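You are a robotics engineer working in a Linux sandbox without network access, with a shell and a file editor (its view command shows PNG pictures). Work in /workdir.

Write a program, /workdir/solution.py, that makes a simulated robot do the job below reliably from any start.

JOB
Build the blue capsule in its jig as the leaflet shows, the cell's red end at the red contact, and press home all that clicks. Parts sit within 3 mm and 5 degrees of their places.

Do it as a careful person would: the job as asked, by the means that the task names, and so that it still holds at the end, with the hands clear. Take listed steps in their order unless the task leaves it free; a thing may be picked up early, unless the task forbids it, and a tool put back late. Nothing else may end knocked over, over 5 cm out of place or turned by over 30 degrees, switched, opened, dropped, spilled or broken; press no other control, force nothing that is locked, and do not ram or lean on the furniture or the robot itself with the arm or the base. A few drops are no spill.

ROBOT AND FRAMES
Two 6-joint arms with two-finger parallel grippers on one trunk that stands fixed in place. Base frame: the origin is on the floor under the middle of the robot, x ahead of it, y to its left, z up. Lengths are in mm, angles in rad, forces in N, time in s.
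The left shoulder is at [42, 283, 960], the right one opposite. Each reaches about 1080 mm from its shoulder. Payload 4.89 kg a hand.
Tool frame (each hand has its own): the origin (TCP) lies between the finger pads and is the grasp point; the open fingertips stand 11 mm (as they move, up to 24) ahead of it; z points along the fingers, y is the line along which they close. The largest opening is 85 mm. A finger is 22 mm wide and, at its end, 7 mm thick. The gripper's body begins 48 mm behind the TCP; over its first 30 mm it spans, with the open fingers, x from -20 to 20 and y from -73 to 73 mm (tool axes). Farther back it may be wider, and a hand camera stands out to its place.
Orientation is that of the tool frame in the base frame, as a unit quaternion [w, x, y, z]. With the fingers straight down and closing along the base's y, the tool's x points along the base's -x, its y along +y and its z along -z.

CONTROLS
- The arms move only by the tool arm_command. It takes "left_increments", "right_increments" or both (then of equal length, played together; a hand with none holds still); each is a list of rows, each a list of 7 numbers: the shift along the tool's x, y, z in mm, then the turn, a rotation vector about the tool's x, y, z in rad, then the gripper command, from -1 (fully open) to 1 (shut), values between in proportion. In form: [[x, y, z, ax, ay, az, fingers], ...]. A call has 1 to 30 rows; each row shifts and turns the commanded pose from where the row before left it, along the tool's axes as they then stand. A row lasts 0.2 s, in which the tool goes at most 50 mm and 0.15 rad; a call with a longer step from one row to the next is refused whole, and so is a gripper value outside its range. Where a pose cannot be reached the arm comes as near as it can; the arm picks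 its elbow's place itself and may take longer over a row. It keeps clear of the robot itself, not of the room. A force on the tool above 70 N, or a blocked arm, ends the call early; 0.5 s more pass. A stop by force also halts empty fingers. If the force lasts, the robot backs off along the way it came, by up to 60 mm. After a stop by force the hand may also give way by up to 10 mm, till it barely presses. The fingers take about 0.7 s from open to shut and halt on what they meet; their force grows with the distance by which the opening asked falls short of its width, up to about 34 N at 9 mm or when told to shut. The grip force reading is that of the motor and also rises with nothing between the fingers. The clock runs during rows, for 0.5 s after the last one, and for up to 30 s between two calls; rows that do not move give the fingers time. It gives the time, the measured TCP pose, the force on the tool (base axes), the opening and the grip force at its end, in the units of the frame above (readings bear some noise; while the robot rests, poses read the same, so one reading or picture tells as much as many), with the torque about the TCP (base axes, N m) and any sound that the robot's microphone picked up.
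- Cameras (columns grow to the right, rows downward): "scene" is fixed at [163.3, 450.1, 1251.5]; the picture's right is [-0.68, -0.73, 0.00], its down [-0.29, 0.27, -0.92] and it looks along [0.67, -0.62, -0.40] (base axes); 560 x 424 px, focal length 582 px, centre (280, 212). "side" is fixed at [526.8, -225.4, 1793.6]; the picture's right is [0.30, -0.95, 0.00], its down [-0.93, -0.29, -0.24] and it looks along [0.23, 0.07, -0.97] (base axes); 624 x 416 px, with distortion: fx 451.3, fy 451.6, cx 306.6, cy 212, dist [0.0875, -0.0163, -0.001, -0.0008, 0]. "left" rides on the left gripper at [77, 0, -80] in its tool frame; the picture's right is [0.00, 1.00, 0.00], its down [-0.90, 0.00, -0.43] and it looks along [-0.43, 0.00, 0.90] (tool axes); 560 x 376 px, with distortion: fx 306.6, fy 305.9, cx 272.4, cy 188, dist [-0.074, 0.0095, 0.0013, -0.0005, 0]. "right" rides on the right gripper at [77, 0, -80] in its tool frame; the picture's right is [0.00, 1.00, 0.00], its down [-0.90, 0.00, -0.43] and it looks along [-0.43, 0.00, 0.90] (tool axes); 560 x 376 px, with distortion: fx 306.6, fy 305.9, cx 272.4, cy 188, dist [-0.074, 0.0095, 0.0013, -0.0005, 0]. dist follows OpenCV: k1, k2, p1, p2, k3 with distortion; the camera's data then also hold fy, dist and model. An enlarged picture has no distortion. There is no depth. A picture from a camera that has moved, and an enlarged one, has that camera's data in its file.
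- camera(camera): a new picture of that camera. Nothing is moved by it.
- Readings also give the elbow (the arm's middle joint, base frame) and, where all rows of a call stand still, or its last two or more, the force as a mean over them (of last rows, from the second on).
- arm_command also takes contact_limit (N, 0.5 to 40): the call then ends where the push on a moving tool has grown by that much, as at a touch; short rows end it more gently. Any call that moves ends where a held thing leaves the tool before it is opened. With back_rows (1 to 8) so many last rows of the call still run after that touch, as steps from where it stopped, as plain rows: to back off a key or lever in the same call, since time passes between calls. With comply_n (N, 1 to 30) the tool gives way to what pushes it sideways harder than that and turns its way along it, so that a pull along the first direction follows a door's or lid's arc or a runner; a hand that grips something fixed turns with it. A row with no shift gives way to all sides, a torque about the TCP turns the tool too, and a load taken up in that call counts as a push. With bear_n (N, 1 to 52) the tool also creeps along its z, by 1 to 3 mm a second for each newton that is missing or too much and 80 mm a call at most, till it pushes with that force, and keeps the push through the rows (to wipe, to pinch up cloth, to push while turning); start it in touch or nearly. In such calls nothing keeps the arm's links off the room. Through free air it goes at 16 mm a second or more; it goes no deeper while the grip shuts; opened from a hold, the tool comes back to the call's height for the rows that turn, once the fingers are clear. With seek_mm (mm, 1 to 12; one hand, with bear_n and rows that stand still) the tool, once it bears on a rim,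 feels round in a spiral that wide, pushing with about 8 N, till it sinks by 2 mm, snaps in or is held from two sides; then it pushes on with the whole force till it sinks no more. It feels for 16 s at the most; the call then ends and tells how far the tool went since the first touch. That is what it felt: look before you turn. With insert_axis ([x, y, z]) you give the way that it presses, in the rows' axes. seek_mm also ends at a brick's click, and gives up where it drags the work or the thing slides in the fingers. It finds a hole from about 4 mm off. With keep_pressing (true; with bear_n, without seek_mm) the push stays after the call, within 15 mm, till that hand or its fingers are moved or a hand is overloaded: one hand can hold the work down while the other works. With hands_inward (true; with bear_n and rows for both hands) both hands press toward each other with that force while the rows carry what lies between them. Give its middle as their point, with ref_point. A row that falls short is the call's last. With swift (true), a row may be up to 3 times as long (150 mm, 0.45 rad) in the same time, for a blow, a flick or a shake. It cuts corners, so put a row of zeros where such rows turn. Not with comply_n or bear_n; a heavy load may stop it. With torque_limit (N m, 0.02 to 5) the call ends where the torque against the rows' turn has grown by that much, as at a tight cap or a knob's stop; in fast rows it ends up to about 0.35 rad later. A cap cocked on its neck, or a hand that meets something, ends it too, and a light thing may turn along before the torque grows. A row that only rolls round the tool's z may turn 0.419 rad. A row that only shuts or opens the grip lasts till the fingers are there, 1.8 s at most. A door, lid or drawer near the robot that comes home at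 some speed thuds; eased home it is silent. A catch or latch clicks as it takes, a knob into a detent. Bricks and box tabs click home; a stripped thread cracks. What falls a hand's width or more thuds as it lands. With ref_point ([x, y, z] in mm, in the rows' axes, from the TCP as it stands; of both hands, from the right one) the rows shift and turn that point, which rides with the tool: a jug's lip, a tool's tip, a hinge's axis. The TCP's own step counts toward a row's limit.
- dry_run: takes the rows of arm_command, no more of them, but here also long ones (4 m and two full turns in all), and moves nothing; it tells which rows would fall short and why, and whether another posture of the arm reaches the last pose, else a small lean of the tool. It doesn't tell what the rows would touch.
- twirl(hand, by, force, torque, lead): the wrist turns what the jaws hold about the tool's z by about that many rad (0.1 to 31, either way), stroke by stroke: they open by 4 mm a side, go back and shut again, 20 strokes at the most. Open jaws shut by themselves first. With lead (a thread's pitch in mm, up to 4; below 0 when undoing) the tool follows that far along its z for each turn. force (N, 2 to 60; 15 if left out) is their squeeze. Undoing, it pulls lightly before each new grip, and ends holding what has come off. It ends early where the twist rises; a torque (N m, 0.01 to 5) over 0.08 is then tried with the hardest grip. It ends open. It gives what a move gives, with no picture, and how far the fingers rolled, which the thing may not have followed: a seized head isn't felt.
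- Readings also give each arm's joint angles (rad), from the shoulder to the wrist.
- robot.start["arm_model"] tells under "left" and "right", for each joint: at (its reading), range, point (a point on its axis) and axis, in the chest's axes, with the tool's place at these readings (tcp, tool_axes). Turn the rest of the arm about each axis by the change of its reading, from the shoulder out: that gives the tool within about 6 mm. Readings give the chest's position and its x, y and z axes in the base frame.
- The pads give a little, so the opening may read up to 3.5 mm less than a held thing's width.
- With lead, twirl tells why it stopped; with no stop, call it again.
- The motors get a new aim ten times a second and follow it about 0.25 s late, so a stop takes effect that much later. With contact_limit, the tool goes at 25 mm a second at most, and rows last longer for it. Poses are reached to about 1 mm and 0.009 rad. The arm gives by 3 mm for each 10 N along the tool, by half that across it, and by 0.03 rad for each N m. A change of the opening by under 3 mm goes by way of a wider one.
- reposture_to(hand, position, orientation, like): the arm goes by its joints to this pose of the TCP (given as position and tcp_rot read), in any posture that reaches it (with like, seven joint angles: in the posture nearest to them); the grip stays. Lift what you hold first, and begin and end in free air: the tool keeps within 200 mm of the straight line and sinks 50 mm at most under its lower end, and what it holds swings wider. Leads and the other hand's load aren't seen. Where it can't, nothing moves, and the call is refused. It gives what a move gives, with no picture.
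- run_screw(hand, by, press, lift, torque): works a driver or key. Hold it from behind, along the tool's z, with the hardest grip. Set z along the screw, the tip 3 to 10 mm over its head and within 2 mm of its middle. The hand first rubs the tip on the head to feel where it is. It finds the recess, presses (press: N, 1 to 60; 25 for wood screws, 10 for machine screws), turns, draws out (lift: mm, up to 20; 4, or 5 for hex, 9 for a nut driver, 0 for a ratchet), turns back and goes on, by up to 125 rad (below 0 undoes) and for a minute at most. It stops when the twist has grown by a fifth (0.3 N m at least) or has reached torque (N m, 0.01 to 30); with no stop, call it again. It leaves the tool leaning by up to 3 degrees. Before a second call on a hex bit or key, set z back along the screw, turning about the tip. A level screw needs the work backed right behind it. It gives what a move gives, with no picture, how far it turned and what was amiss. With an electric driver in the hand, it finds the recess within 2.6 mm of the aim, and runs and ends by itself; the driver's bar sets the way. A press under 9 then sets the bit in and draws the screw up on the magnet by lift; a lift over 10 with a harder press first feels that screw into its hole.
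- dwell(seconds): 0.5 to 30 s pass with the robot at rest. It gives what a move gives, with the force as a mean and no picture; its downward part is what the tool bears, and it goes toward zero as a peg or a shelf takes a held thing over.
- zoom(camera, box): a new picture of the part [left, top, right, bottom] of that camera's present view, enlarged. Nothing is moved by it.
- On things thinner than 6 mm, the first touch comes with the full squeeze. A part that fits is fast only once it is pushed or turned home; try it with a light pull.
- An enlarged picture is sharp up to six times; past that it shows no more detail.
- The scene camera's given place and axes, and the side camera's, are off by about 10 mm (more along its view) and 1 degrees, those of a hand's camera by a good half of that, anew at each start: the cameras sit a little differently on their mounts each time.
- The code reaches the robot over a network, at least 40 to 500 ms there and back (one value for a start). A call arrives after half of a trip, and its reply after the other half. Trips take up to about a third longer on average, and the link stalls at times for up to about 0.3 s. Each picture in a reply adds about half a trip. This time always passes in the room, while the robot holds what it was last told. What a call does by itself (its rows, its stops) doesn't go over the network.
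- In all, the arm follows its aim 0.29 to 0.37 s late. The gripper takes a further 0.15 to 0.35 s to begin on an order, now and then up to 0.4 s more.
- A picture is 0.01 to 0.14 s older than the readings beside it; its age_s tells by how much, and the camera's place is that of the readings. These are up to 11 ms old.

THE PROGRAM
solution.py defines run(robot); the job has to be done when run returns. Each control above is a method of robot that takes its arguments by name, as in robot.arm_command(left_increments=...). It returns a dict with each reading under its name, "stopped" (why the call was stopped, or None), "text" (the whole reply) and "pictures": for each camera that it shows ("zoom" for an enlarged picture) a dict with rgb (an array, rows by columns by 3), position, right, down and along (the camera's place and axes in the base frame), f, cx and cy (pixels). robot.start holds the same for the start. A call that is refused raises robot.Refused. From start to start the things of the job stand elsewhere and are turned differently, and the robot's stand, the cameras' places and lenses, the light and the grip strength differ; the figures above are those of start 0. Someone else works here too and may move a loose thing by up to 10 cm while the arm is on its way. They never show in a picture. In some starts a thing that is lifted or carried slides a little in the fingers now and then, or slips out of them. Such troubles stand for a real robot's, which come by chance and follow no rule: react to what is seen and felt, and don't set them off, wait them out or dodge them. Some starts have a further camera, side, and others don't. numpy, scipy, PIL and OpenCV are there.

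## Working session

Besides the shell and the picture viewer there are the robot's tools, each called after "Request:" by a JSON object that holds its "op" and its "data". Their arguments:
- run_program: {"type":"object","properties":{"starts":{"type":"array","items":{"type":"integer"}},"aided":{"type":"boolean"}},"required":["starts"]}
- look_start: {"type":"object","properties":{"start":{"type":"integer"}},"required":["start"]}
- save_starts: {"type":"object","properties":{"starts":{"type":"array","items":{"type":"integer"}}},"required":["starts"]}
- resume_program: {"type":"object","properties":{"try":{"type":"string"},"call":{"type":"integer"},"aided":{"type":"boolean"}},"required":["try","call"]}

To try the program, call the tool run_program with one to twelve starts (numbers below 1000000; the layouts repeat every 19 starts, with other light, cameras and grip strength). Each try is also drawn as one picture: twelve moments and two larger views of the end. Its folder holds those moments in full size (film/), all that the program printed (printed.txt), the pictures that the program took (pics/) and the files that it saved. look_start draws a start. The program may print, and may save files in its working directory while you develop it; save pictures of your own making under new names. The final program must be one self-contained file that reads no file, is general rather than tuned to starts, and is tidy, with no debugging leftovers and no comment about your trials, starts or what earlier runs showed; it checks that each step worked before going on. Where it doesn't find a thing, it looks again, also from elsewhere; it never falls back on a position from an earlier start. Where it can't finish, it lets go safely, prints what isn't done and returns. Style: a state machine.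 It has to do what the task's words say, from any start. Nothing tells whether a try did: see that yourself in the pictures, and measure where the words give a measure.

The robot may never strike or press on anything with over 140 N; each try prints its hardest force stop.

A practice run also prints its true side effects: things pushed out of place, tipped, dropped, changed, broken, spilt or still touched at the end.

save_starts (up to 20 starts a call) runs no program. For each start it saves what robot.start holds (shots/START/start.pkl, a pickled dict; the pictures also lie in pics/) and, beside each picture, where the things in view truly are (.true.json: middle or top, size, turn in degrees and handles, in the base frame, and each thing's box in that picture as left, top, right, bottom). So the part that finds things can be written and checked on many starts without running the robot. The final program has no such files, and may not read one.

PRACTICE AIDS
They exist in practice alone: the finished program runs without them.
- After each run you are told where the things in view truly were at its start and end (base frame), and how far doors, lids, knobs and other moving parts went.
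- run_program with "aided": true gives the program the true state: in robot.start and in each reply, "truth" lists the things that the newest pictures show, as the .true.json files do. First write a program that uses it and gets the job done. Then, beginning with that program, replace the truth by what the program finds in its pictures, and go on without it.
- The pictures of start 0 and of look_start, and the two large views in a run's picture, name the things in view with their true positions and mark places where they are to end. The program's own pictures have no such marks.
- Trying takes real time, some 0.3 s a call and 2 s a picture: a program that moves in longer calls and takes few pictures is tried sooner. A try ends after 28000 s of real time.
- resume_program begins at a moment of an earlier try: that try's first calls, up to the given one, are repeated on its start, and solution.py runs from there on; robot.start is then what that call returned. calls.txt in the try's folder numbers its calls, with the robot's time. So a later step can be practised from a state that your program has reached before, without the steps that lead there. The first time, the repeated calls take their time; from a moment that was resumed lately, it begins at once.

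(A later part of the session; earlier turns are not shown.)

Request:
{"op": "run_program", "data": {"starts": [247,248,249,250,251,252,253,254,255,256,262,264]}}

```text
start 247: the program ran to its end; ended at 1090 s after 567 calls; force stops 0; side effects: none; picture: runs/042_start247/film.png
truly, at the start (base frame, mm): rubber buffer middle [615.0, -27.0, 758.0], turned 18.0 degrees; rubber buffer middle [715.0, 38.0, 751.0], turned -3.0 degrees; brass sensor middle [852.0, 198.0, 775.0], turned 17.0 degrees; drying cartridge middle [649.0, 29.0, 758.0], turned 146.0 degrees; logger board middle [913.0, -191.0, 747.0], turned -29.0 degrees; green cell middle [799.0, 17.0, 749.0], turned -173.0 degrees; radio module middle [713.0, -78.0, 748.0], turned -85.0 degrees; beeper module middle [645.0, -265.0, 748.0], turned 18.0 degrees; upper shell middle [969.0, -460.0, 753.0], turned -49.0 degrees; push pin middle [922.0, -129.0, 751.0], turned 17.0 degrees; push pin middle [629.0, -323.0, 751.0], turned 170.0 degrees; rubber bung middle [823.0, -457.0, 747.0], turned -17.0 degrees; kitting block middle [738.0, -390.0, 749.0], turned -90.0 degrees; lower shell middle [808.0, -145.0, 771.0], turned -90.0 degrees; kitting block middle [784.0, 145.0, 749.0], turned -93.0 degrees
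truly, at the end (base frame, mm): rubber buffer middle [808.0, -219.0, 769.0], turned 89.0 degrees; rubber buffer middle [808.0, -70.0, 769.0], turned -126.0 degrees; brass sensor middle [808.0, -173.0, 768.0], turned -19.0 degrees; drying cartridge middle [808.0, -196.0, 769.0], turned 22.0 degrees; logger board middle [808.0, -122.0, 782.0], turned -90.0 degrees; green cell middle [808.0, -121.0, 763.0], turned -90.0 degrees; radio module middle [808.0, -124.0, 786.0], turned -91.0 degrees; beeper module middle [810.0, -147.0, 785.0], turned -90.0 degrees; upper shell middle [808.0, -145.0, 787.0], turned -90.0 degrees; push pin middle [808.0, -71.0, 798.0], turned 17.0 degrees; push pin middle [808.0, -219.0, 798.0], turned -176.0 degrees; rubber bung middle [808.0, -145.0, 802.0], turned 8.0 degrees; kitting block middle [738.0, -390.0, 749.0], turned -90.0 degrees

start 248: the program ran to its end; ended at 916 s after 464 calls; force stops 0; side effects: none; picture: runs/042_start248/film.png
truly, at the start (base frame, mm): rubber buffer middle [820.0, 296.0, 758.0], turned -39.0 degrees; rubber buffer middle [694.0, 57.0, 758.0], turned -89.0 degrees; brass sensor middle [775.0, 289.0, 757.0], turned -112.0 degrees; drying cartridge middle [800.0, 38.0, 758.0], turned -95.0 degrees; logger board middle [624.0, -292.0, 765.0], turned -172.0 degrees; green cell middle [892.0, 56.0, 749.0], turned -111.0 degrees; radio module middle [922.0, -28.0, 748.0], turned -120.0 degrees; beeper module middle [928.0, -176.0, 748.0], turned -76.0 degrees; upper shell middle [914.0, -421.0, 753.0], turned -167.0 degrees; push pin middle [706.0, -63.0, 751.0], turned 147.0 degrees; push pin middle [716.0, -460.0, 751.0], turned -176.0 degrees; rubber bung middle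 [925.0, -233.0, 747.0], turned 73.0 degrees; kitting block middle [691.0, -332.0, 749.0], turned -82.0 degrees; lower shell middle [808.0, -95.0, 771.0], turned -90.0 degrees; kitting block middle [787.0, 172.0, 749.0], turned -89.0 degrees
truly, at the end (base frame, mm): rubber buffer middle [808.0, -21.0, 769.0], turned -135.0 degrees; rubber buffer middle [809.0, -169.0, 769.0], turned -32.0 degrees; brass sensor middle [808.0, -124.0, 768.0], turned 156.0 degrees; drying cartridge middle [808.0, -147.0, 769.0], turned -100.0 degrees; logger board middle [809.0, -72.0, 782.0], turned -90.0 degrees; green cell middle [808.0, -71.0, 763.0], turned -90.0 degrees; radio module middle [808.0, -74.0, 786.0], turned -89.0 degrees; beeper module middle [810.0, -99.0, 785.0], turned -90.0 degrees; upper shell middle [808.0, -95.0, 787.0], turned -90.0 degrees; push pin middle [808.0, -21.0, 798.0], turned 147.0 degrees; push pin middle [808.0, -169.0, 798.0], turned -158.0 degrees; rubber bung middle [808.0, -95.0, 802.0], turned 57.0 degrees; kitting block middle [691.0, -332.0, 749.0], turned -82.0 degrees

start 249: the program ran to its end; ended at 1430 s after 817 calls; force stops 0; side effects: none; picture: runs/042_start249/film.png
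truly, at the start (base frame, mm): rubber buffer middle [678.0, -43.0, 758.0], turned -123.0 degrees; rubber buffer middle [864.0, 57.0, 758.0], turned 37.0 degrees; brass sensor middle [647.0, 117.0, 757.0], turned 33.0 degrees; drying cartridge middle [905.0, -108.0, 747.0], turned 75.0 degrees; logger board middle [932.0, -199.0, 747.0], turned 89.0 degrees; green cell middle [932.0, 181.0, 749.0], turned -110.0 degrees; radio module middle [652.0, 58.0, 748.0], turned -102.0 degrees; beeper module middle [717.0, -83.0, 748.0], turned 103.0 degrees; upper shell middle [875.0, -398.0, 753.0], turned -96.0 degrees; push pin middle [702.0, -142.0, 751.0], turned 87.0 degrees; push pin middle [947.0, -274.0, 751.0], turned -107.0 degrees; rubber bung middle [700.0, -263.0, 747.0], turned -56.0 degrees; kitting block middle [738.0, -390.0, 749.0], turned -90.0 degrees; kitting block middle [785.0, 143.0, 749.0], turned -81.0 degrees; lower shell middle [808.0, -145.0, 771.0], turned -90.0 degrees
truly, at the end (base frame, mm): rubber buffer middle [808.0, -71.0, 769.0], turned -50.0 degrees; rubber buffer middle [808.0, -219.0, 769.0], turned 108.0 degrees; brass sensor middle [808.0, -174.0, 768.0], turned -25.0 degrees; drying cartridge middle [808.0, -197.0, 769.0], turned 122.0 degrees; logger board middle [808.0, -122.0, 782.0], turned -90.0 degrees; green cell middle [808.0, -121.0, 763.0], turned -90.0 degrees; radio module middle [808.0, -124.0, 786.0], turned -91.0 degrees; beeper module middle [810.0, -148.0, 785.0], turned 90.0 degrees; upper shell middle [808.0, -145.0, 787.0], turned -90.0 degrees; push pin middle [808.0, -71.0, 798.0], turned 87.0 degrees; push pin middle [808.0, -219.0, 798.0], turned 88.0 degrees; rubber bung middle [808.0, -145.0,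 802.0], turned -53.0 degrees; kitting block middle [738.0, -390.0, 749.0], turned -90.0 degrees
carry: the right arm was stopped: stopped in row 11 (right hand): the held thing left the tool; the commanded pose is now the measured one
search: the right camera can't get a sight of [ 808. -219.  750.]

start 250: the program ran to its end; ended at 1143 s after 568 calls; force stops 0; side effects: none; picture: runs/042_start250/film.png
truly, at the start (base frame, mm): rubber buffer middle [935.0, -116.0, 758.0], turned -113.0 degrees; rubber buffer middle [916.0, 206.0, 751.0], turned 80.0 degrees; brass sensor middle [824.0, 9.0, 757.0], turned 143.0 degrees; drying cartridge middle [681.0, 28.0, 758.0], turned -21.0 degrees; logger board middle [763.0, -202.0, 747.0], turned -2.0 degrees; green cell middle [798.0, 271.0, 749.0], turned -48.0 degrees; radio module middle [780.0, -50.0, 748.0], turned -41.0 degrees; beeper module middle [703.0, -246.0, 748.0], turned -117.0 degrees; upper shell middle [970.0, -384.0, 753.0], turned -92.0 degrees; push pin middle [775.0, -131.0, 751.0], turned 107.0 degrees; push pin middle [1000.0, -209.0, 751.0], turned 24.0 degrees; rubber bung middle [661.0, -364.0, 747.0], turned 119.0 degrees; kitting block middle [781.0, 161.0, 749.0], turned -102.0 degrees; kitting block middle [788.0, -390.0, 749.0], turned -90.0 degrees
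truly, at the end (base frame, mm): rubber buffer middle [858.0, -220.0, 769.0], turned -36.0 degrees; rubber buffer middle [858.0, -72.0, 769.0], turned -64.0 degrees; brass sensor middle [858.0, -174.0, 768.0], turned -143.0 degrees; drying cartridge middle [857.0, -198.0, 769.0], turned 38.0 degrees; logger board middle [857.0, -123.0, 782.0], turned -90.0 degrees; green cell middle [858.0, -121.0, 763.0], turned -90.0 degrees; radio module middle [857.0, -125.0, 786.0], turned -90.0 degrees; beeper module middle [859.0, -148.0, 786.0], turned -90.0 degrees; upper shell middle [858.0, -145.0, 787.0], turned -90.0 degrees; push pin middle [858.0, -71.0, 798.0], turned 110.0 degrees; push pin middle [858.0, -219.0, 798.0], turned 22.0 degrees; rubber bung middle [858.0, -145.0, 802.0], turned 141.0 degrees; kitting block middle [788.0, -390.0, 749.0], turned -90.0 degrees
pick: the radio module is no longer where it was

start 251: the program ran to its end; ended at 1032 s after 637 calls; force stops 0; side effects: none; picture: runs/042_start251/film.png
truly, at the start (base frame, mm): rubber buffer middle [915.0, -7.0, 758.0], turned -173.0 degrees; rubber buffer middle [915.0, -53.0, 758.0], turned 140.0 degrees; brass sensor middle [794.0, -6.0, 757.0], turned -57.0 degrees; drying cartridge middle [677.0, 122.0, 758.0], turned 174.0 degrees; logger board middle [627.0, -341.0, 747.0], turned 68.0 degrees; green cell middle [633.0, 6.0, 749.0], turned 49.0 degrees; radio module middle [883.0, -138.0, 748.0], turned -17.0 degrees; beeper module middle [819.0, -523.0, 748.0], turned -38.0 degrees; upper shell middle [881.0, -387.0, 753.0], turned -103.0 degrees; push pin middle [877.0, 203.0, 756.0], turned 164.0 degrees; push pin middle [714.0, -485.0, 751.0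], turned 160.0 degrees; rubber bung middle [621.0, -436.0, 747.0], turned -150.0 degrees; lower shell middle [808.0, -145.0, 771.0], turned -90.0 degrees; kitting block middle [738.0, -390.0, 749.0], turned -90.0 degrees; kitting block middle [838.0, 113.0, 749.0], turned -88.0 degrees
truly, at the end (base frame, mm): rubber buffer middle [808.0, -71.0, 769.0], turned 132.0 degrees; rubber buffer middle [808.0, -219.0, 769.0], turned -148.0 degrees; brass sensor middle [808.0, -173.0, 768.0], turned -101.0 degrees; drying cartridge middle [808.0, -197.0, 769.0], turned -124.0 degrees; logger board middle [808.0, -122.0, 782.0], turned -90.0 degrees; green cell middle [808.0, -121.0, 763.0], turned -90.0 degrees; radio module middle [808.0, -124.0, 786.0], turned -90.0 degrees; beeper module middle [810.0, -148.0, 785.0], turned -90.0 degrees; upper shell middle [808.0, -145.0, 787.0], turned -90.0 degrees; push pin middle [808.0, -71.0, 798.0], turned 53.0 degrees; push pin middle [808.0, -219.0, 798.0], turned 180.0 degrees; rubber bung middle [808.0, -145.0, 802.0], turned -123.0 degrees; kitting block middle [738.0, -390.0, 749.0], turned -90.0 degrees
pick: the upper shell is no longer where it was
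carry: the left arm was stopped: stopped in row 12 (left hand): the held thing left the tool; the commanded pose is now the measured one
set_down: the left arm was stopped: stopped in row 8 (left hand): the held thing left the tool; the commanded pose is now the measured one

start 252: the program ran to its end; ended at 934 s after 497 calls; force stops 0; side effects: none; picture: runs/042_start252/film.png
truly, at the start (base frame, mm): rubber buffer middle [833.0, 73.0, 776.0], turned 146.0 degrees; rubber buffer middle [838.0, -77.0, 758.0], turned 59.0 degrees; brass sensor middle [872.0, 232.0, 751.0], turned -18.0 degrees; drying cartridge middle [866.0, 36.0, 776.0], turned -115.0 degrees; logger board middle [894.0, -562.0, 747.0], turned 175.0 degrees; green cell middle [766.0, -79.0, 749.0], turned 175.0 degrees; radio module middle [754.0, -135.0, 748.0], turned 77.0 degrees; beeper module middle [793.0, -498.0, 760.0], turned -22.0 degrees; upper shell middle [1065.0, -416.0, 753.0], turned -116.0 degrees; push pin middle [781.0, -219.0, 751.0], turned -99.0 degrees; push pin middle [969.0, -377.0, 751.0], turned -19.0 degrees; rubber bung middle [773.0, -275.0, 747.0], turned 111.0 degrees; kitting block middle [828.0, -423.0, 749.0], turned -94.0 degrees; kitting block middle [910.0, 76.0, 749.0], turned -109.0 degrees; lower shell middle [908.0, -195.0, 771.0], turned -90.0 degrees
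truly, at the end (base frame, mm): rubber buffer middle [907.0, -121.0, 769.0], turned -161.0 degrees; rubber buffer middle [907.0, -269.0, 769.0], turned 134.0 degrees; brass sensor middle [907.0, -224.0, 768.0], turned -128.0 degrees; drying cartridge middle [908.0, -247.0, 769.0], turned 128.0 degrees; logger board middle [907.0, -172.0, 782.0], turned -90.0 degrees; green cell middle [908.0, -171.0, 763.0], turned -90.0 degrees; radio module middle [907.0, -174.0, 786.0], turned -90.0 degrees; beeper module middle [909.0, -199.0, 785.0], turned -90.0 degrees; upper shell middle [908.0, -195.0, 787.0], turned -90.0 degrees; push pin middle [908.0, -121.0, 798.0], turned -95.0 degrees; push pin middle [908.0, -269.0, 798.0], turned -11.0 degrees; rubber bung middle [908.0, -195.0, 802.0], turned 119.0 degrees

start 253: the program ran to its end; ended at 1007 s after 506 calls; force stops 0; side effects: none; picture: runs/042_start253/film.png
truly, at the start (base frame, mm): rubber buffer middle [632.0, -217.0, 758.0], turned 55.0 degrees; rubber buffer middle [680.0, 12.0, 752.0], turned -87.0 degrees; brass sensor middle [647.0, -85.0, 757.0], turned -48.0 degrees; drying cartridge middle [927.0, -143.0, 758.0], turned 50.0 degrees; logger board middle [790.0, -623.0, 747.0], turned 78.0 degrees; green cell middle [857.0, 152.0, 749.0], turned 83.0 degrees; radio module middle [937.0, 46.0, 748.0], turned 31.0 degrees; beeper module middle [820.0, -507.0, 748.0], turned 76.0 degrees; upper shell middle [940.0, -606.0, 753.0], turned 175.0 degrees; push pin middle [910.0, -269.0, 751.0], turned 6.0 degrees; push pin middle [682.0, -610.0, 751.0], turned 45.0 degrees; rubber bung middle [725.0, -337.0, 747.0], turned 30.0 degrees; kitting block middle [807.0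, 7.0, 749.0], turned -87.0 degrees; kitting block middle [738.0, -490.0, 749.0], turned -90.0 degrees
truly, at the end (base frame, mm): rubber buffer middle [808.0, -319.0, 769.0], turned -38.0 degrees; rubber buffer middle [808.0, -171.0, 769.0], turned 87.0 degrees; brass sensor middle [808.0, -274.0, 768.0], turned -154.0 degrees; drying cartridge middle [808.0, -297.0, 769.0], turned -53.0 degrees; logger board middle [808.0, -222.0, 782.0], turned -90.0 degrees; green cell middle [808.0, -221.0, 763.0], turned -90.0 degrees; radio module middle [808.0, -224.0, 786.0], turned -90.0 degrees; beeper module middle [810.0, -248.0, 785.0], turned 90.0 degrees; upper shell middle [808.0, -245.0, 787.0], turned -90.0 degrees; push pin middle [808.0, -171.0, 798.0], turned 11.0 degrees; push pin middle [808.0, -319.0, 798.0], turned 66.0 degrees; rubber bung middle [808.0, -245.0, 802.0], turned 40.0 degrees; kitting block middle [738.0, -490.0, 749.0], turned -90.0 degrees

start 254: the program ran to its end; ended at 1023 s after 531 calls; force stops 0; side effects: none; picture: runs/042_start254/film.png
truly, at the start (base frame, mm): rubber buffer middle [648.0, 68.0, 758.0], turned -99.0 degrees; rubber buffer middle [939.0, -129.0, 758.0], turned -117.0 degrees; brass sensor middle [812.0, 294.0, 757.0], turned -75.0 degrees; drying cartridge middle [889.0, 62.0, 758.0], turned -7.0 degrees; logger board middle [733.0, -321.0, 765.0], turned -100.0 degrees; green cell middle [601.0, 18.0, 749.0], turned 97.0 degrees; radio module middle [680.0, -4.0, 748.0], turned -169.0 degrees; beeper module middle [648.0, -105.0, 748.0], turned 0.0 degrees; upper shell middle [935.0, -441.0, 753.0], turned -132.0 degrees; push pin middle [912.0, 167.0, 751.0], turned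 -106.0 degrees; push pin middle [926.0, -248.0, 751.0], turned -140.0 degrees; rubber bung middle [809.0, -400.0, 747.0], turned 85.0 degrees; kitting block middle [726.0, -380.0, 749.0], turned -89.0 degrees; kitting block middle [788.0, 170.0, 749.0], turned -90.0 degrees; lower shell middle [808.0, -95.0, 771.0], turned -90.0 degrees
truly, at the end (base frame, mm): rubber buffer middle [808.0, -21.0, 769.0], turned -39.0 degrees; rubber buffer middle [807.0, -169.0, 769.0], turned -52.0 degrees; brass sensor middle [807.0, -124.0, 768.0], turned -15.0 degrees; drying cartridge middle [807.0, -147.0, 769.0], turned 61.0 degrees; logger board middle [808.0, -72.0, 782.0], turned -90.0 degrees; green cell middle [808.0, -71.0, 763.0], turned -90.0 degrees; radio module middle [808.0, -74.0, 786.0], turned -91.0 degrees; beeper module middle [810.0, -98.0, 785.0], turned -90.0 degrees; upper shell middle [808.0, -95.0, 787.0], turned -90.0 degrees; push pin middle [808.0, -21.0, 798.0], turned -116.0 degrees; push pin middle [808.0, -169.0, 798.0], turned -130.0 degrees; rubber bung middle [808.0, -95.0, 802.0], turned 109.0 degrees; kitting block middle [726.0, -380.0, 749.0], turned -89.0 degrees
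carry: the left arm was stopped: stopped in row 7 (left hand): the held thing left the tool; the commanded pose is now the measured one

start 255: the program ran to its end; ended at 1185 s after 560 calls; force stops 0; side effects: none; picture: runs/042_start255/film.png
truly, at the start (base frame, mm): rubber buffer middle [720.0, 165.0, 758.0], turned -119.0 degrees; rubber buffer middle [748.0, 305.0, 758.0], turned -178.0 degrees; brass sensor middle [754.0, -57.0, 757.0], turned -3.0 degrees; drying cartridge middle [786.0, 280.0, 758.0], turned -28.0 degrees; logger board middle [713.0, -145.0, 747.0], turned 36.0 degrees; green cell middle [698.0, 16.0, 749.0], turned -60.0 degrees; radio module middle [921.0, 285.0, 748.0], turned -73.0 degrees; beeper module middle [745.0, -7.0, 748.0], turned -88.0 degrees; upper shell middle [954.0, -391.0, 753.0], turned 77.0 degrees; push pin middle [1059.0, 171.0, 751.0], turned 46.0 degrees; push pin middle [994.0, -236.0, 751.0], turned -137.0 degrees; rubber bung middle [711.0, -461.0, 747.0], turned 171.0 degrees; lower shell middle [858.0, -95.0, 771.0], turned -90.0 degrees; kitting block middle [788.0, -340.0, 749.0], turned -90.0 degrees
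truly, at the end (base frame, mm): rubber buffer middle [857.0, -169.0, 769.0], turned -56.0 degrees; rubber buffer middle [858.0, -22.0, 769.0], turned 94.0 degrees; brass sensor middle [857.0, -124.0, 768.0], turned 64.0 degrees; drying cartridge middle [858.0, -147.0, 769.0], turned 17.0 degrees; logger board middle [857.0, -73.0, 782.0], turned -90.0 degrees; green cell middle [858.0, -71.0, 763.0], turned -90.0 degrees; radio module middle [857.0, -75.0, 786.0], turned -90.0 degrees; beeper module middle [859.0, -98.0, 785.0], turned -90.0 degrees; upper shell middle [858.0, -95.0, 787.0], turned 90.0 degrees; push pin middle [858.0, -21.0, 798.0], turned 41.0 degrees; push pin middle [858.0, -169.0, 798.0], turned -127.0 degrees; rubber bung middle [858.0, -95.0, 802.0], turned -166.0 degrees

start 256: the program ran to its end; ended at 897 s after 501 calls; force stops 0; side effects: none; picture: runs/042_start256/film.png
truly, at the start (base frame, mm): rubber buffer middle [630.0, 35.0, 758.0], turned 12.0 degrees; rubber buffer middle [739.0, 295.0, 758.0], turned 8.0 degrees; brass sensor middle [704.0, -183.0, 757.0], turned -68.0 degrees; drying cartridge middle [890.0, 274.0, 758.0], turned -16.0 degrees; logger board middle [858.0, -480.0, 747.0], turned -56.0 degrees; green cell middle [684.0, 107.0, 749.0], turned 112.0 degrees; radio module middle [613.0, -22.0, 748.0], turned -52.0 degrees; beeper module middle [732.0, -119.0, 748.0], turned 101.0 degrees; upper shell middle [892.0, -278.0, 753.0], turned -93.0 degrees; push pin middle [871.0, -116.0, 751.0], turned 59.0 degrees; push pin middle [640.0, -117.0, 751.0], turned -98.0 degrees; rubber bung middle [707.0, -475.0, 747.0], turned 165.0 degrees; kitting block middle [835.0, 132.0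, 749.0], turned -96.0 degrees; lower shell middle [808.0, -95.0, 771.0], turned -90.0 degrees; kitting block middle [738.0, -340.0, 749.0], turned -90.0 degrees
truly, at the end (base frame, mm): rubber buffer middle [809.0, -169.0, 769.0], turned 71.0 degrees; rubber buffer middle [808.0, -21.0, 769.0], turned -83.0 degrees; brass sensor middle [808.0, -123.0, 768.0], turned -123.0 degrees; drying cartridge middle [808.0, -147.0, 769.0], turned -25.0 degrees; logger board middle [808.0, -72.0, 782.0], turned -90.0 degrees; green cell middle [808.0, -71.0, 763.0], turned -90.0 degrees; radio module middle [808.0, -74.0, 786.0], turned -90.0 degrees; beeper module middle [810.0, -98.0, 785.0], turned 90.0 degrees; upper shell middle [808.0, -95.0, 787.0], turned -90.0 degrees; push pin middle [808.0, -21.0, 798.0], turned 66.0 degrees; push pin middle [808.0, -169.0, 798.0], turned -111.0 degrees; rubber bung middle [808.0, -95.0, 802.0], turned -170.0 degrees; kitting block middle [738.0, -340.0, 749.0], turned -90.0 degrees

start 262: the program ran to its end; ended at 812 s after 475 calls; force stops 0; side effects: none; picture: runs/042_start262/film.png
truly, at the start (base frame, mm): rubber buffer middle [626.0, -99.0, 758.0], turned 154.0 degrees; rubber buffer middle [852.0, 151.0, 758.0], turned 3.0 degrees; brass sensor middle [712.0, -274.0, 757.0], turned -164.0 degrees; drying cartridge middle [600.0, -179.0, 758.0], turned 114.0 degrees; logger board middle [790.0, -552.0, 757.0], turned 2.0 degrees; green cell middle [790.0, -94.0, 749.0], turned 143.0 degrees; radio module middle [652.0, 100.0, 748.0], turned 151.0 degrees; beeper module middle [726.0, -582.0, 748.0], turned 81.0 degrees; upper shell middle [920.0, -597.0, 753.0], turned 87.0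 degrees; push pin middle [948.0, -202.0, 751.0], turned -138.0 degrees; push pin middle [660.0, -279.0, 751.0], turned -109.0 degrees; rubber bung middle [736.0, -214.0, 748.0], turned -56.0 degrees; kitting block middle [716.0, -466.0, 749.0], turned -88.0 degrees; kitting block middle [788.0, 20.0, 749.0], turned -90.0 degrees; lower shell middle [808.0, -245.0, 771.0], turned -90.0 degrees
truly, at the end (base frame, mm): rubber buffer middle [807.0, -319.0, 769.0], turned -138.0 degrees; rubber buffer middle [808.0, -171.0, 769.0], turned -129.0 degrees; brass sensor middle [808.0, -273.0, 768.0], turned 166.0 degrees; drying cartridge middle [808.0, -297.0, 769.0], turned -169.0 degrees; logger board middle [808.0, -222.0, 782.0], turned -90.0 degrees; green cell middle [808.0, -221.0, 763.0], turned -90.0 degrees; radio module middle [808.0, -224.0, 786.0], turned -90.0 degrees; beeper module middle [809.0, -248.0, 785.0], turned 90.0 degrees; upper shell middle [808.0, -245.0, 787.0], turned 90.0 degrees; push pin middle [808.0, -171.0, 798.0], turned -138.0 degrees; push pin middle [808.0, -319.0, 798.0], turned -109.0 degrees; rubber bung middle [808.0, -245.0, 802.0], turned -30.0 degrees; kitting block middle [716.0, -466.0, 749.0], turned -88.0 degrees

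start 264: the program ran to its end; ended at 1167 s after 793 calls; force stops 0; side effects: none; picture: runs/042_start264/film.png
truly, at the start (base frame, mm): rubber buffer middle [630.0, 45.0, 758.0], turned -170.0 degrees; rubber buffer middle [660.0, -27.0, 758.0], turned -97.0 degrees; brass sensor middle [721.0, -193.0, 751.0], turned 95.0 degrees; drying cartridge middle [688.0, 187.0, 758.0], turned 43.0 degrees; logger board middle [747.0, -378.0, 765.0], turned 166.0 degrees; green cell middle [700.0, -95.0, 749.0], turned 17.0 degrees; radio module middle [871.0, -49.0, 748.0], turned -77.0 degrees; beeper module middle [818.0, -549.0, 748.0], turned -14.0 degrees; upper shell middle [1041.0, -428.0, 753.0], turned 129.0 degrees; push pin middle [678.0, -207.0, 751.0], turned -20.0 degrees; push pin middle [893.0, -312.0, 751.0], turned -60.0 degrees; rubber bung middle [606.0, -477.0, 747.0], turned -122.0 degrees; kitting block middle [726.0, -434.0, 749.0], turned -73.0 degrees; lower shell middle [808.0, -195.0, 771.0], turned -90.0 degrees; kitting block middle [788.0, 70.0, 749.0], turned -90.0 degrees
truly, at the end (base frame, mm): rubber buffer middle [807.0, -121.0, 769.0], turned -113.0 degrees; rubber buffer middle [808.0, -270.0, 769.0], turned 154.0 degrees; brass sensor middle [807.0, -224.0, 768.0], turned 5.0 degrees; drying cartridge middle [807.0, -248.0, 769.0], turned 99.0 degrees; logger board middle [807.0, -173.0, 782.0], turned -90.0 degrees; green cell middle [808.0, -172.0, 763.0], turned -90.0 degrees; radio module middle [807.0, -175.0, 786.0], turned -91.0 degrees; beeper module middle [809.0, -198.0, 785.0], turned -90.0 degrees; upper shell middle [1106.0, -366.0, 753.0], turned 138.0 degrees; push pin middle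 [678.0, -207.0, 751.0], turned -20.0 degrees; push pin middle [893.0, -312.0, 751.0], turned -60.0 degrees; rubber bung middle [606.0, -477.0, 747.0], turned -122.0 degrees; kitting block middle [726.0, -434.0, 749.0], turned -73.0 degrees
set_down: the right arm was stopped: stopped in row 16 (right hand): the held thing left the tool; the commanded pose is now the measured one
draw_near: there is no way to take the upper shell
draw_near: there is no way to take the upper shell
draw_near: there is no way to take the upper shell
draw_near: there is no way to take the upper shell
draw_near: there is no way to take the upper shell
Not done: upper shell, push pin, push pin, rubber bung
```

View /workdir/runs/042_start264/film.png

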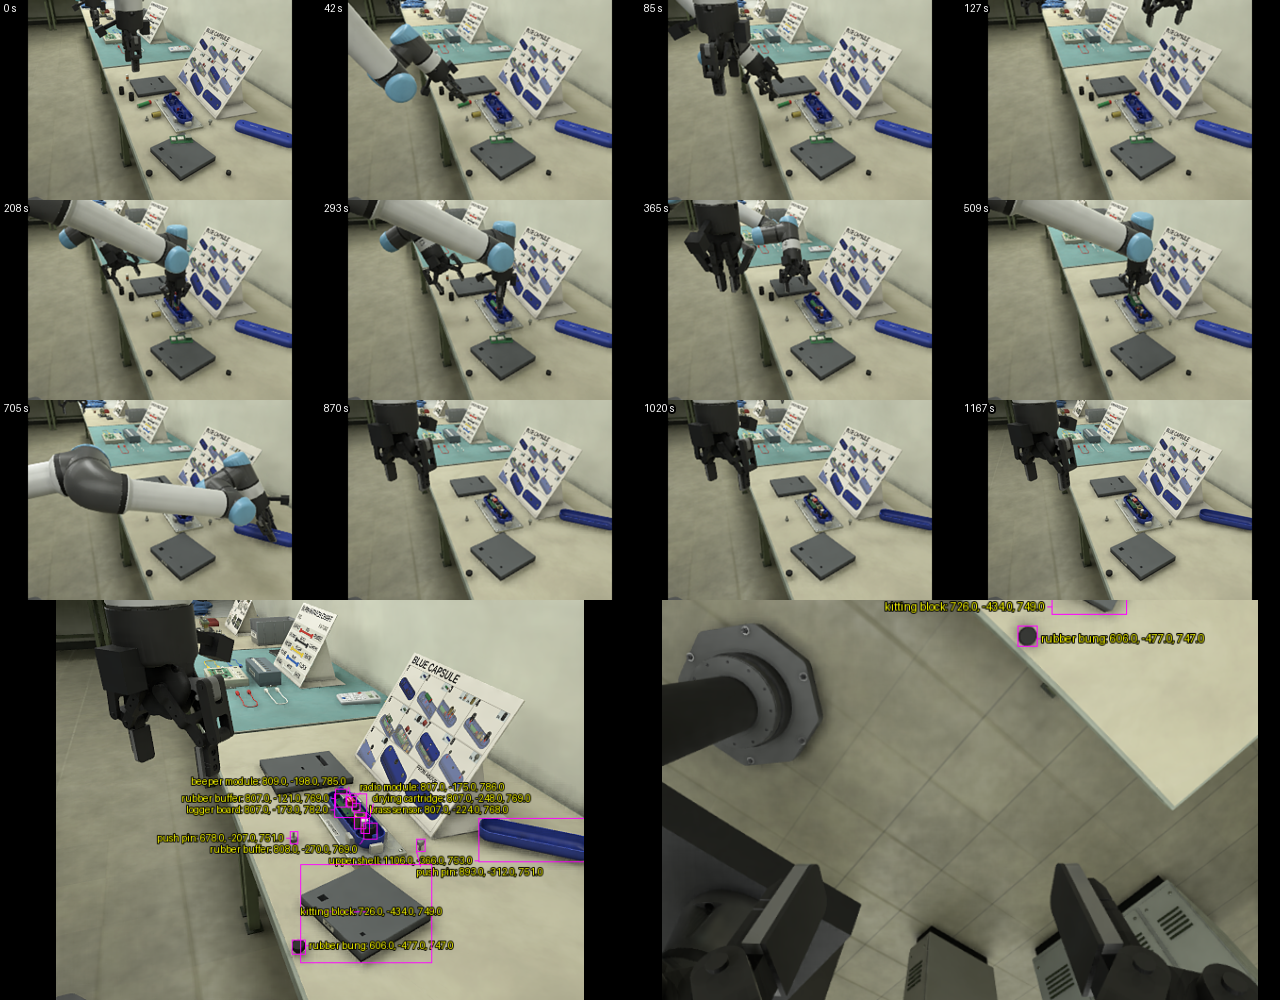

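```bash
cd /workdir; grep -n -B22 -A8 "left the tool" runs/042_start264/calls.txt | cut -c1-200 | head -60; ls runs/042_start264/pics | wc -l; sed -n 60,148p src/28_kinds.py
```

```text
880

    def grasps(self):
        """Sets of tool poses, in the model's frame, at which the pads have a good hold from above."""
        return [self.grasps_from(azimuth, inverse(self.rest)) for azimuth in self.hold.azimuths]

    def odd_grasps(self):
        """The same from the side and from below."""
        return [self.grasps_from(azimuth, spin(Y * np.pi / 2 * quarters) @ inverse(self.rest))
                for azimuth in self.hold.azimuths for quarters in (1, 2)]

    def grasps_from(self, azimuth, facing):
        flat = not self.round
        half_x, half_y, half_z = np.abs(turn(Z * azimuth * flat) @ self.hold.halves)
        tip = tip_length(2 * half_y)
        leans = np.arange(-6, 7) * np.radians(11.25)
        lean, depth, side = grid(leans[np.abs(leans) <= self.most_lean],
                                 np.arange(-half_z + 4, half_z + 8, max(1.1, half_z / 6)), np.arange(-12, 13, 3))
        tools = (facing @ spin(lean[:, None] * Y) @ pose(axes=axes_from(Y, -Z))
                 @ pose(side[:, None] * X + (depth - tip)[:, None] * Z))
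        face = np.stack(grid(np.linspace(-half_x, half_x, 15) * flat, [0], np.linspace(-half_z, half_z, 41)), -1)
        touch = apply(inverse(tools), face)
        beyond = np.abs(touch[..., ::2] - [0, tip - PAD_LENGTH / 2]) - [PAD_HALF_WIDTH, PAD_LENGTH / 2]
        covered = length(np.maximum(beyond + PAD_CORNER, 0)) < PAD_CORNER - 0.5
        count = np.maximum(covered.sum(1), 1)[:, None]
        middle = np.einsum("gn,gni->gi", covered, touch) / count
        span = np.sqrt(12 * (covered * length(touch - middle[:, None]) ** 2 / count).sum(1))
        bite = tip - middle[:, 2]
        costs = 12 / np.clip(span, 1, 16) + 5 / np.clip(bite, 1, 6) + 0.06 * np.abs(middle[:, 0]) + 0.02 * np.abs(side)
        tools = pose(self.hold.centre, turn(Z * azimuth)) @ tools
        good = np.flatnonzero((span > 4) & (bite > 2) & (np.abs(middle[:, 0]) < 8.5))
        good = good[self.clears(tools[good], 2 * half_y + 4)]
        return Grasps(tools[good], 2 * half_y, costs[good])

    def clears(self, tools, opening):
        """Whether the gripper, at these poses in the model's frame, keeps off the thing."""
        own = apply(inverse(tools), self.shape.probes)
        return ~np.any([(np.abs(apply(inverse(at), own)) < np.add(halves, 1)).all(-1).any(-1)
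                        for at, halves in finger_boxes(opening) + body_boxes(opening)], 0)

    def rough_grasps(self, at):
        """Grips from above across a thing as it lies. It may turn in them, so they only serve to move it."""
        yaw, lean, slope, side, depth = grid(around(24), np.linspace(-0.9, 0.9, 7), [0, -0.25, 0.25],
                                             np.linspace(-1, 1, 9), [-1, 2, 5])
        tools = (pose(apply(at, np.array(self.hold.centre)), turn(yaw[:, None] * Z))
                 @ pose(side[:, None] * (6 + 0.4 * self.shape.radius) * X) @ spin(lean[:, None] * Y)
                 @ spin(slope[:, None] * X) @ pose(axes=axes_from(Y, -Z)) @ pose(depth[:, None] * Z))
        floor = apply(at, self.shape.corners)[:, 2].min() + 2.5 + PAD_HALF_WIDTH * np.abs(np.sin(lean))
        lift = np.maximum(floor - tools[:, 2, 3], 0)
        tools = inverse(at) @ shifted(tools, lift[:, None] * Z)
        x, y, z = apply(inverse(tools), self.shape.probes).transpose(2, 0, 1)
        passed = (np.abs(x) < PAD_HALF_WIDTH + 1 + 15 * np.abs(lean[:, None])) & (z < 1)
        low, high = np.where(passed, y, 0).min(1), np.where(passed, y, 0).max(1)
        bite = np.minimum(PAD_HALF_WIDTH - np.abs(x), -z).max(1)
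        widths = np.where(bite > 5, 3 * np.ceil((high - low) / 3), np.inf)
        wedge = np.ptp(np.where(passed & (x > -2), y, 0), axis=1) - np.ptp(np.where(passed & (x < 2), y, 0), axis=1)
        costs = (0.5 * np.abs(side) + 1.5 * side ** 2 + 0.3 * (5 - depth + lift) + 3 * np.abs(slope)
                 + 0.4 * np.abs(wedge) + 4 * np.log(widths / widths.min()))
        for width in np.unique(widths[widths < 75]):
            same = np.flatnonzero(widths == width)
            centred = tools[same] @ pose((low + high)[same, None] / 2 * Y - tip_length(width) * Z)
            clear = self.clears(centred, width + 4)
            yield Grasps(centred[clear], float(width), costs[same[clear]], slack=width - 3)


LOWER_SHELL = Kind("lower shell", lower_shell_faces(), ["blue"])
CELL = Kind("cell", cell_faces(), ["green"], Hold((0, 0, 32.4), (8.95, 8.95, 11), [0]),
            turned=True, most_lean=0.8, rest=spin(Y * np.pi / 2))
SENSOR = Kind("sensor", sensor_faces(), ["brass", "gloss black"], Hold((0, 0, 17), (10.95, 10.95, 16), [0]),
              turned=True)
CARTRIDGE = Kind("drying cartridge", cartridge_faces(), ["orange", "white"], Hold((0, 0, 18), (7, 7, 17), [0]),
                 turned=True, half_turn=X)
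BUFFER = Kind("rubber buffer", buffer_faces(), ["black"], Hold((0, 0, 18), (11.5, 11.5, 17.5), [0]),
              turned=True, half_turn=X)
BOARD = Kind("logger board", board_faces(), ["green"], Hold((-23.06, 0, 7.6), (9.65, 8.7, 6.1), around(4)),
             pivot=(0, 0, 0.75))
RADIO = Kind("radio module", radio_faces(), ["red"], Hold((0, 0, 11.2), (9.8, 7.3, 5.25), around(4)))
BEEPER = Kind("beeper module", beeper_faces(), ["black"], Hold((0, 0, 10.7), (6.97, 6.97, 4.4), around(12) / 2),
              half_turn=Z)
UPPER_SHELL = Kind("upper shell", upper_shell_faces(), ["blue"], Hold((0, 0, 8), (14, 28.75, 8), [0]),
                   half_turn=Z, most_lean=0.65)
PIN = Kind("push pin", pin_faces(), ["grey"], Hold((0, 0, 17.9), (6.96, 6.96, 3.6), [0]), turned=True)
BUNG = Kind("rubber bung", bung_faces(), ["black"], Hold((0, 0, 10.1), (9.47, 9.47, 3.4), [0]), turned=True)
BLOCKS = [Kind("kitting block", box("black", 0, 0, x, y, 0, 18)[:-1] + patch("slate", 0, 0, 18, x, y), ["slate"],
               half_turn=Z) for x, y in ((75, 70), (85, 95))]
SHELL_HULL = Shape(loft("blue", capsule_rings(LOWER_WALL)), 2)
JIG = Kind("jig", jig_faces(), ["steel"])
PARTS = [CELL, SENSOR, CARTRIDGE, BUFFER, BOARD, RADIO, BEEPER, UPPER_SHELL, PIN, BUNG]
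```

```bash
cd /workdir; awk '{print}' runs/042_start264/calls.txt | sed -n 365,440p | cut -c1-160; ls runs/042_start264/film; ls runs/042_start264/pics | sed -n 1,12p; cat dev/mont.py
```

```text
365 663.6 s arm_command
366 665.5 s arm_command
367 667.4 s arm_command
368 672.1 s arm_command
369 675.6 s arm_command
370 675.8 s zoom
371 680.2 s arm_command
372 680.4 s zoom
373 684.3 s arm_command
374 684.5 s zoom
375 693.3 s arm_command
376 696.5 s arm_command
377 696.7 s zoom
378 699.1 s arm_command
379 700.9 s arm_command
380 702.4 s arm_command
381 704.8 s arm_command
382 706.4 s arm_command
383 710.3 s arm_command
384 711.3 s arm_command
385 713.9 s arm_command
386 714.0 s zoom
387 717.6 s arm_command
388 717.8 s zoom
389 723.4 s arm_command
390 723.6 s zoom
391 727.5 s arm_command
392 727.6 s zoom
393 727.9 s zoom
394 728.2 s zoom
395 728.5 s zoom
396 730.7 s arm_command
397 730.9 s zoom
398 731.2 s zoom
399 731.6 s zoom
400 731.9 s zoom
401 735.1 s arm_command
402 735.2 s zoom
403 739.0 s arm_command
404 739.2 s zoom
405 742.0 s arm_command
406 742.2 s zoom
407 745.8 s arm_command
408 746.9 s arm_command
409 751.1 s arm_command
410 754.8 s arm_command
411 755.0 s zoom
412 755.3 s zoom
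413 755.6 s zoom
414 755.9 s zoom
415 756.2 s zoom
416 756.5 s zoom
417 756.9 s zoom
418 763.3 s arm_command
419 763.5 s zoom
420 763.8 s zoom
421 764.2 s zoom
422 764.5 s zoom
423 764.9 s zoom
424 765.2 s zoom
425 765.5 s zoom
426 769.5 s arm_command
427 773.2 s arm_command
428 773.4 s zoom
429 773.8 s zoom
430 774.2 s zoom
431 774.5 s zoom
432 774.8 s zoom
433 775.2 s zoom
434 777.8 s arm_command
435 778.0 s zoom
436 778.4 s zoom
437 778.8 s zoom
438 779.1 s zoom
439 779.5 s zoom
440 779.8 s zoom
00_0s.png
01_42s.png
02_85s.png
03_127s.png
04_208s.png
05_293s.png
06_365s.png
07_509s.png
08_705s.png
09_870s.png
10_1020s.png
11_1167s.png
000_left.json
000_left.png
000_right.json
000_right.png
000_scene.json
000_scene.png
000_side.json
000_side.png
005_zoom.json
005_zoom.png
007_zoom.json
007_zoom.png
import sys,cv2,numpy as np
def mont(files,cols,out='/workdir/dev/m.png',flip=False,scale=1,label=False):
    ims=[cv2.imread(f) if isinstance(f,str) else f for f in files]
    h,w=ims[0].shape[:2]; w=int(w*scale);h=int(h*scale)
    ims=[cv2.resize(i[::-1,::-1] if flip else i,(w,h),interpolation=cv2.INTER_AREA if scale<1 else cv2.INTER_CUBIC) for i in ims]
    if label:
        for i,f in zip(ims,files): cv2.putText(i,f.split('/')[-1][:-4],(3,14),0,0.5,(0,255,255),1)
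    while len(ims)%cols: ims.append(ims[0]*0)
    cv2.imwrite(out,np.vstack([np.hstack(ims[i:i+cols]) for i in range(0,len(ims),cols)]))
if __name__=='__main__':
    o=sys.argv[1].split(',')
    mont(sys.argv[2:],int(o[0]),flip='f' in o,scale=float(o[1]),label='l' in o)
```

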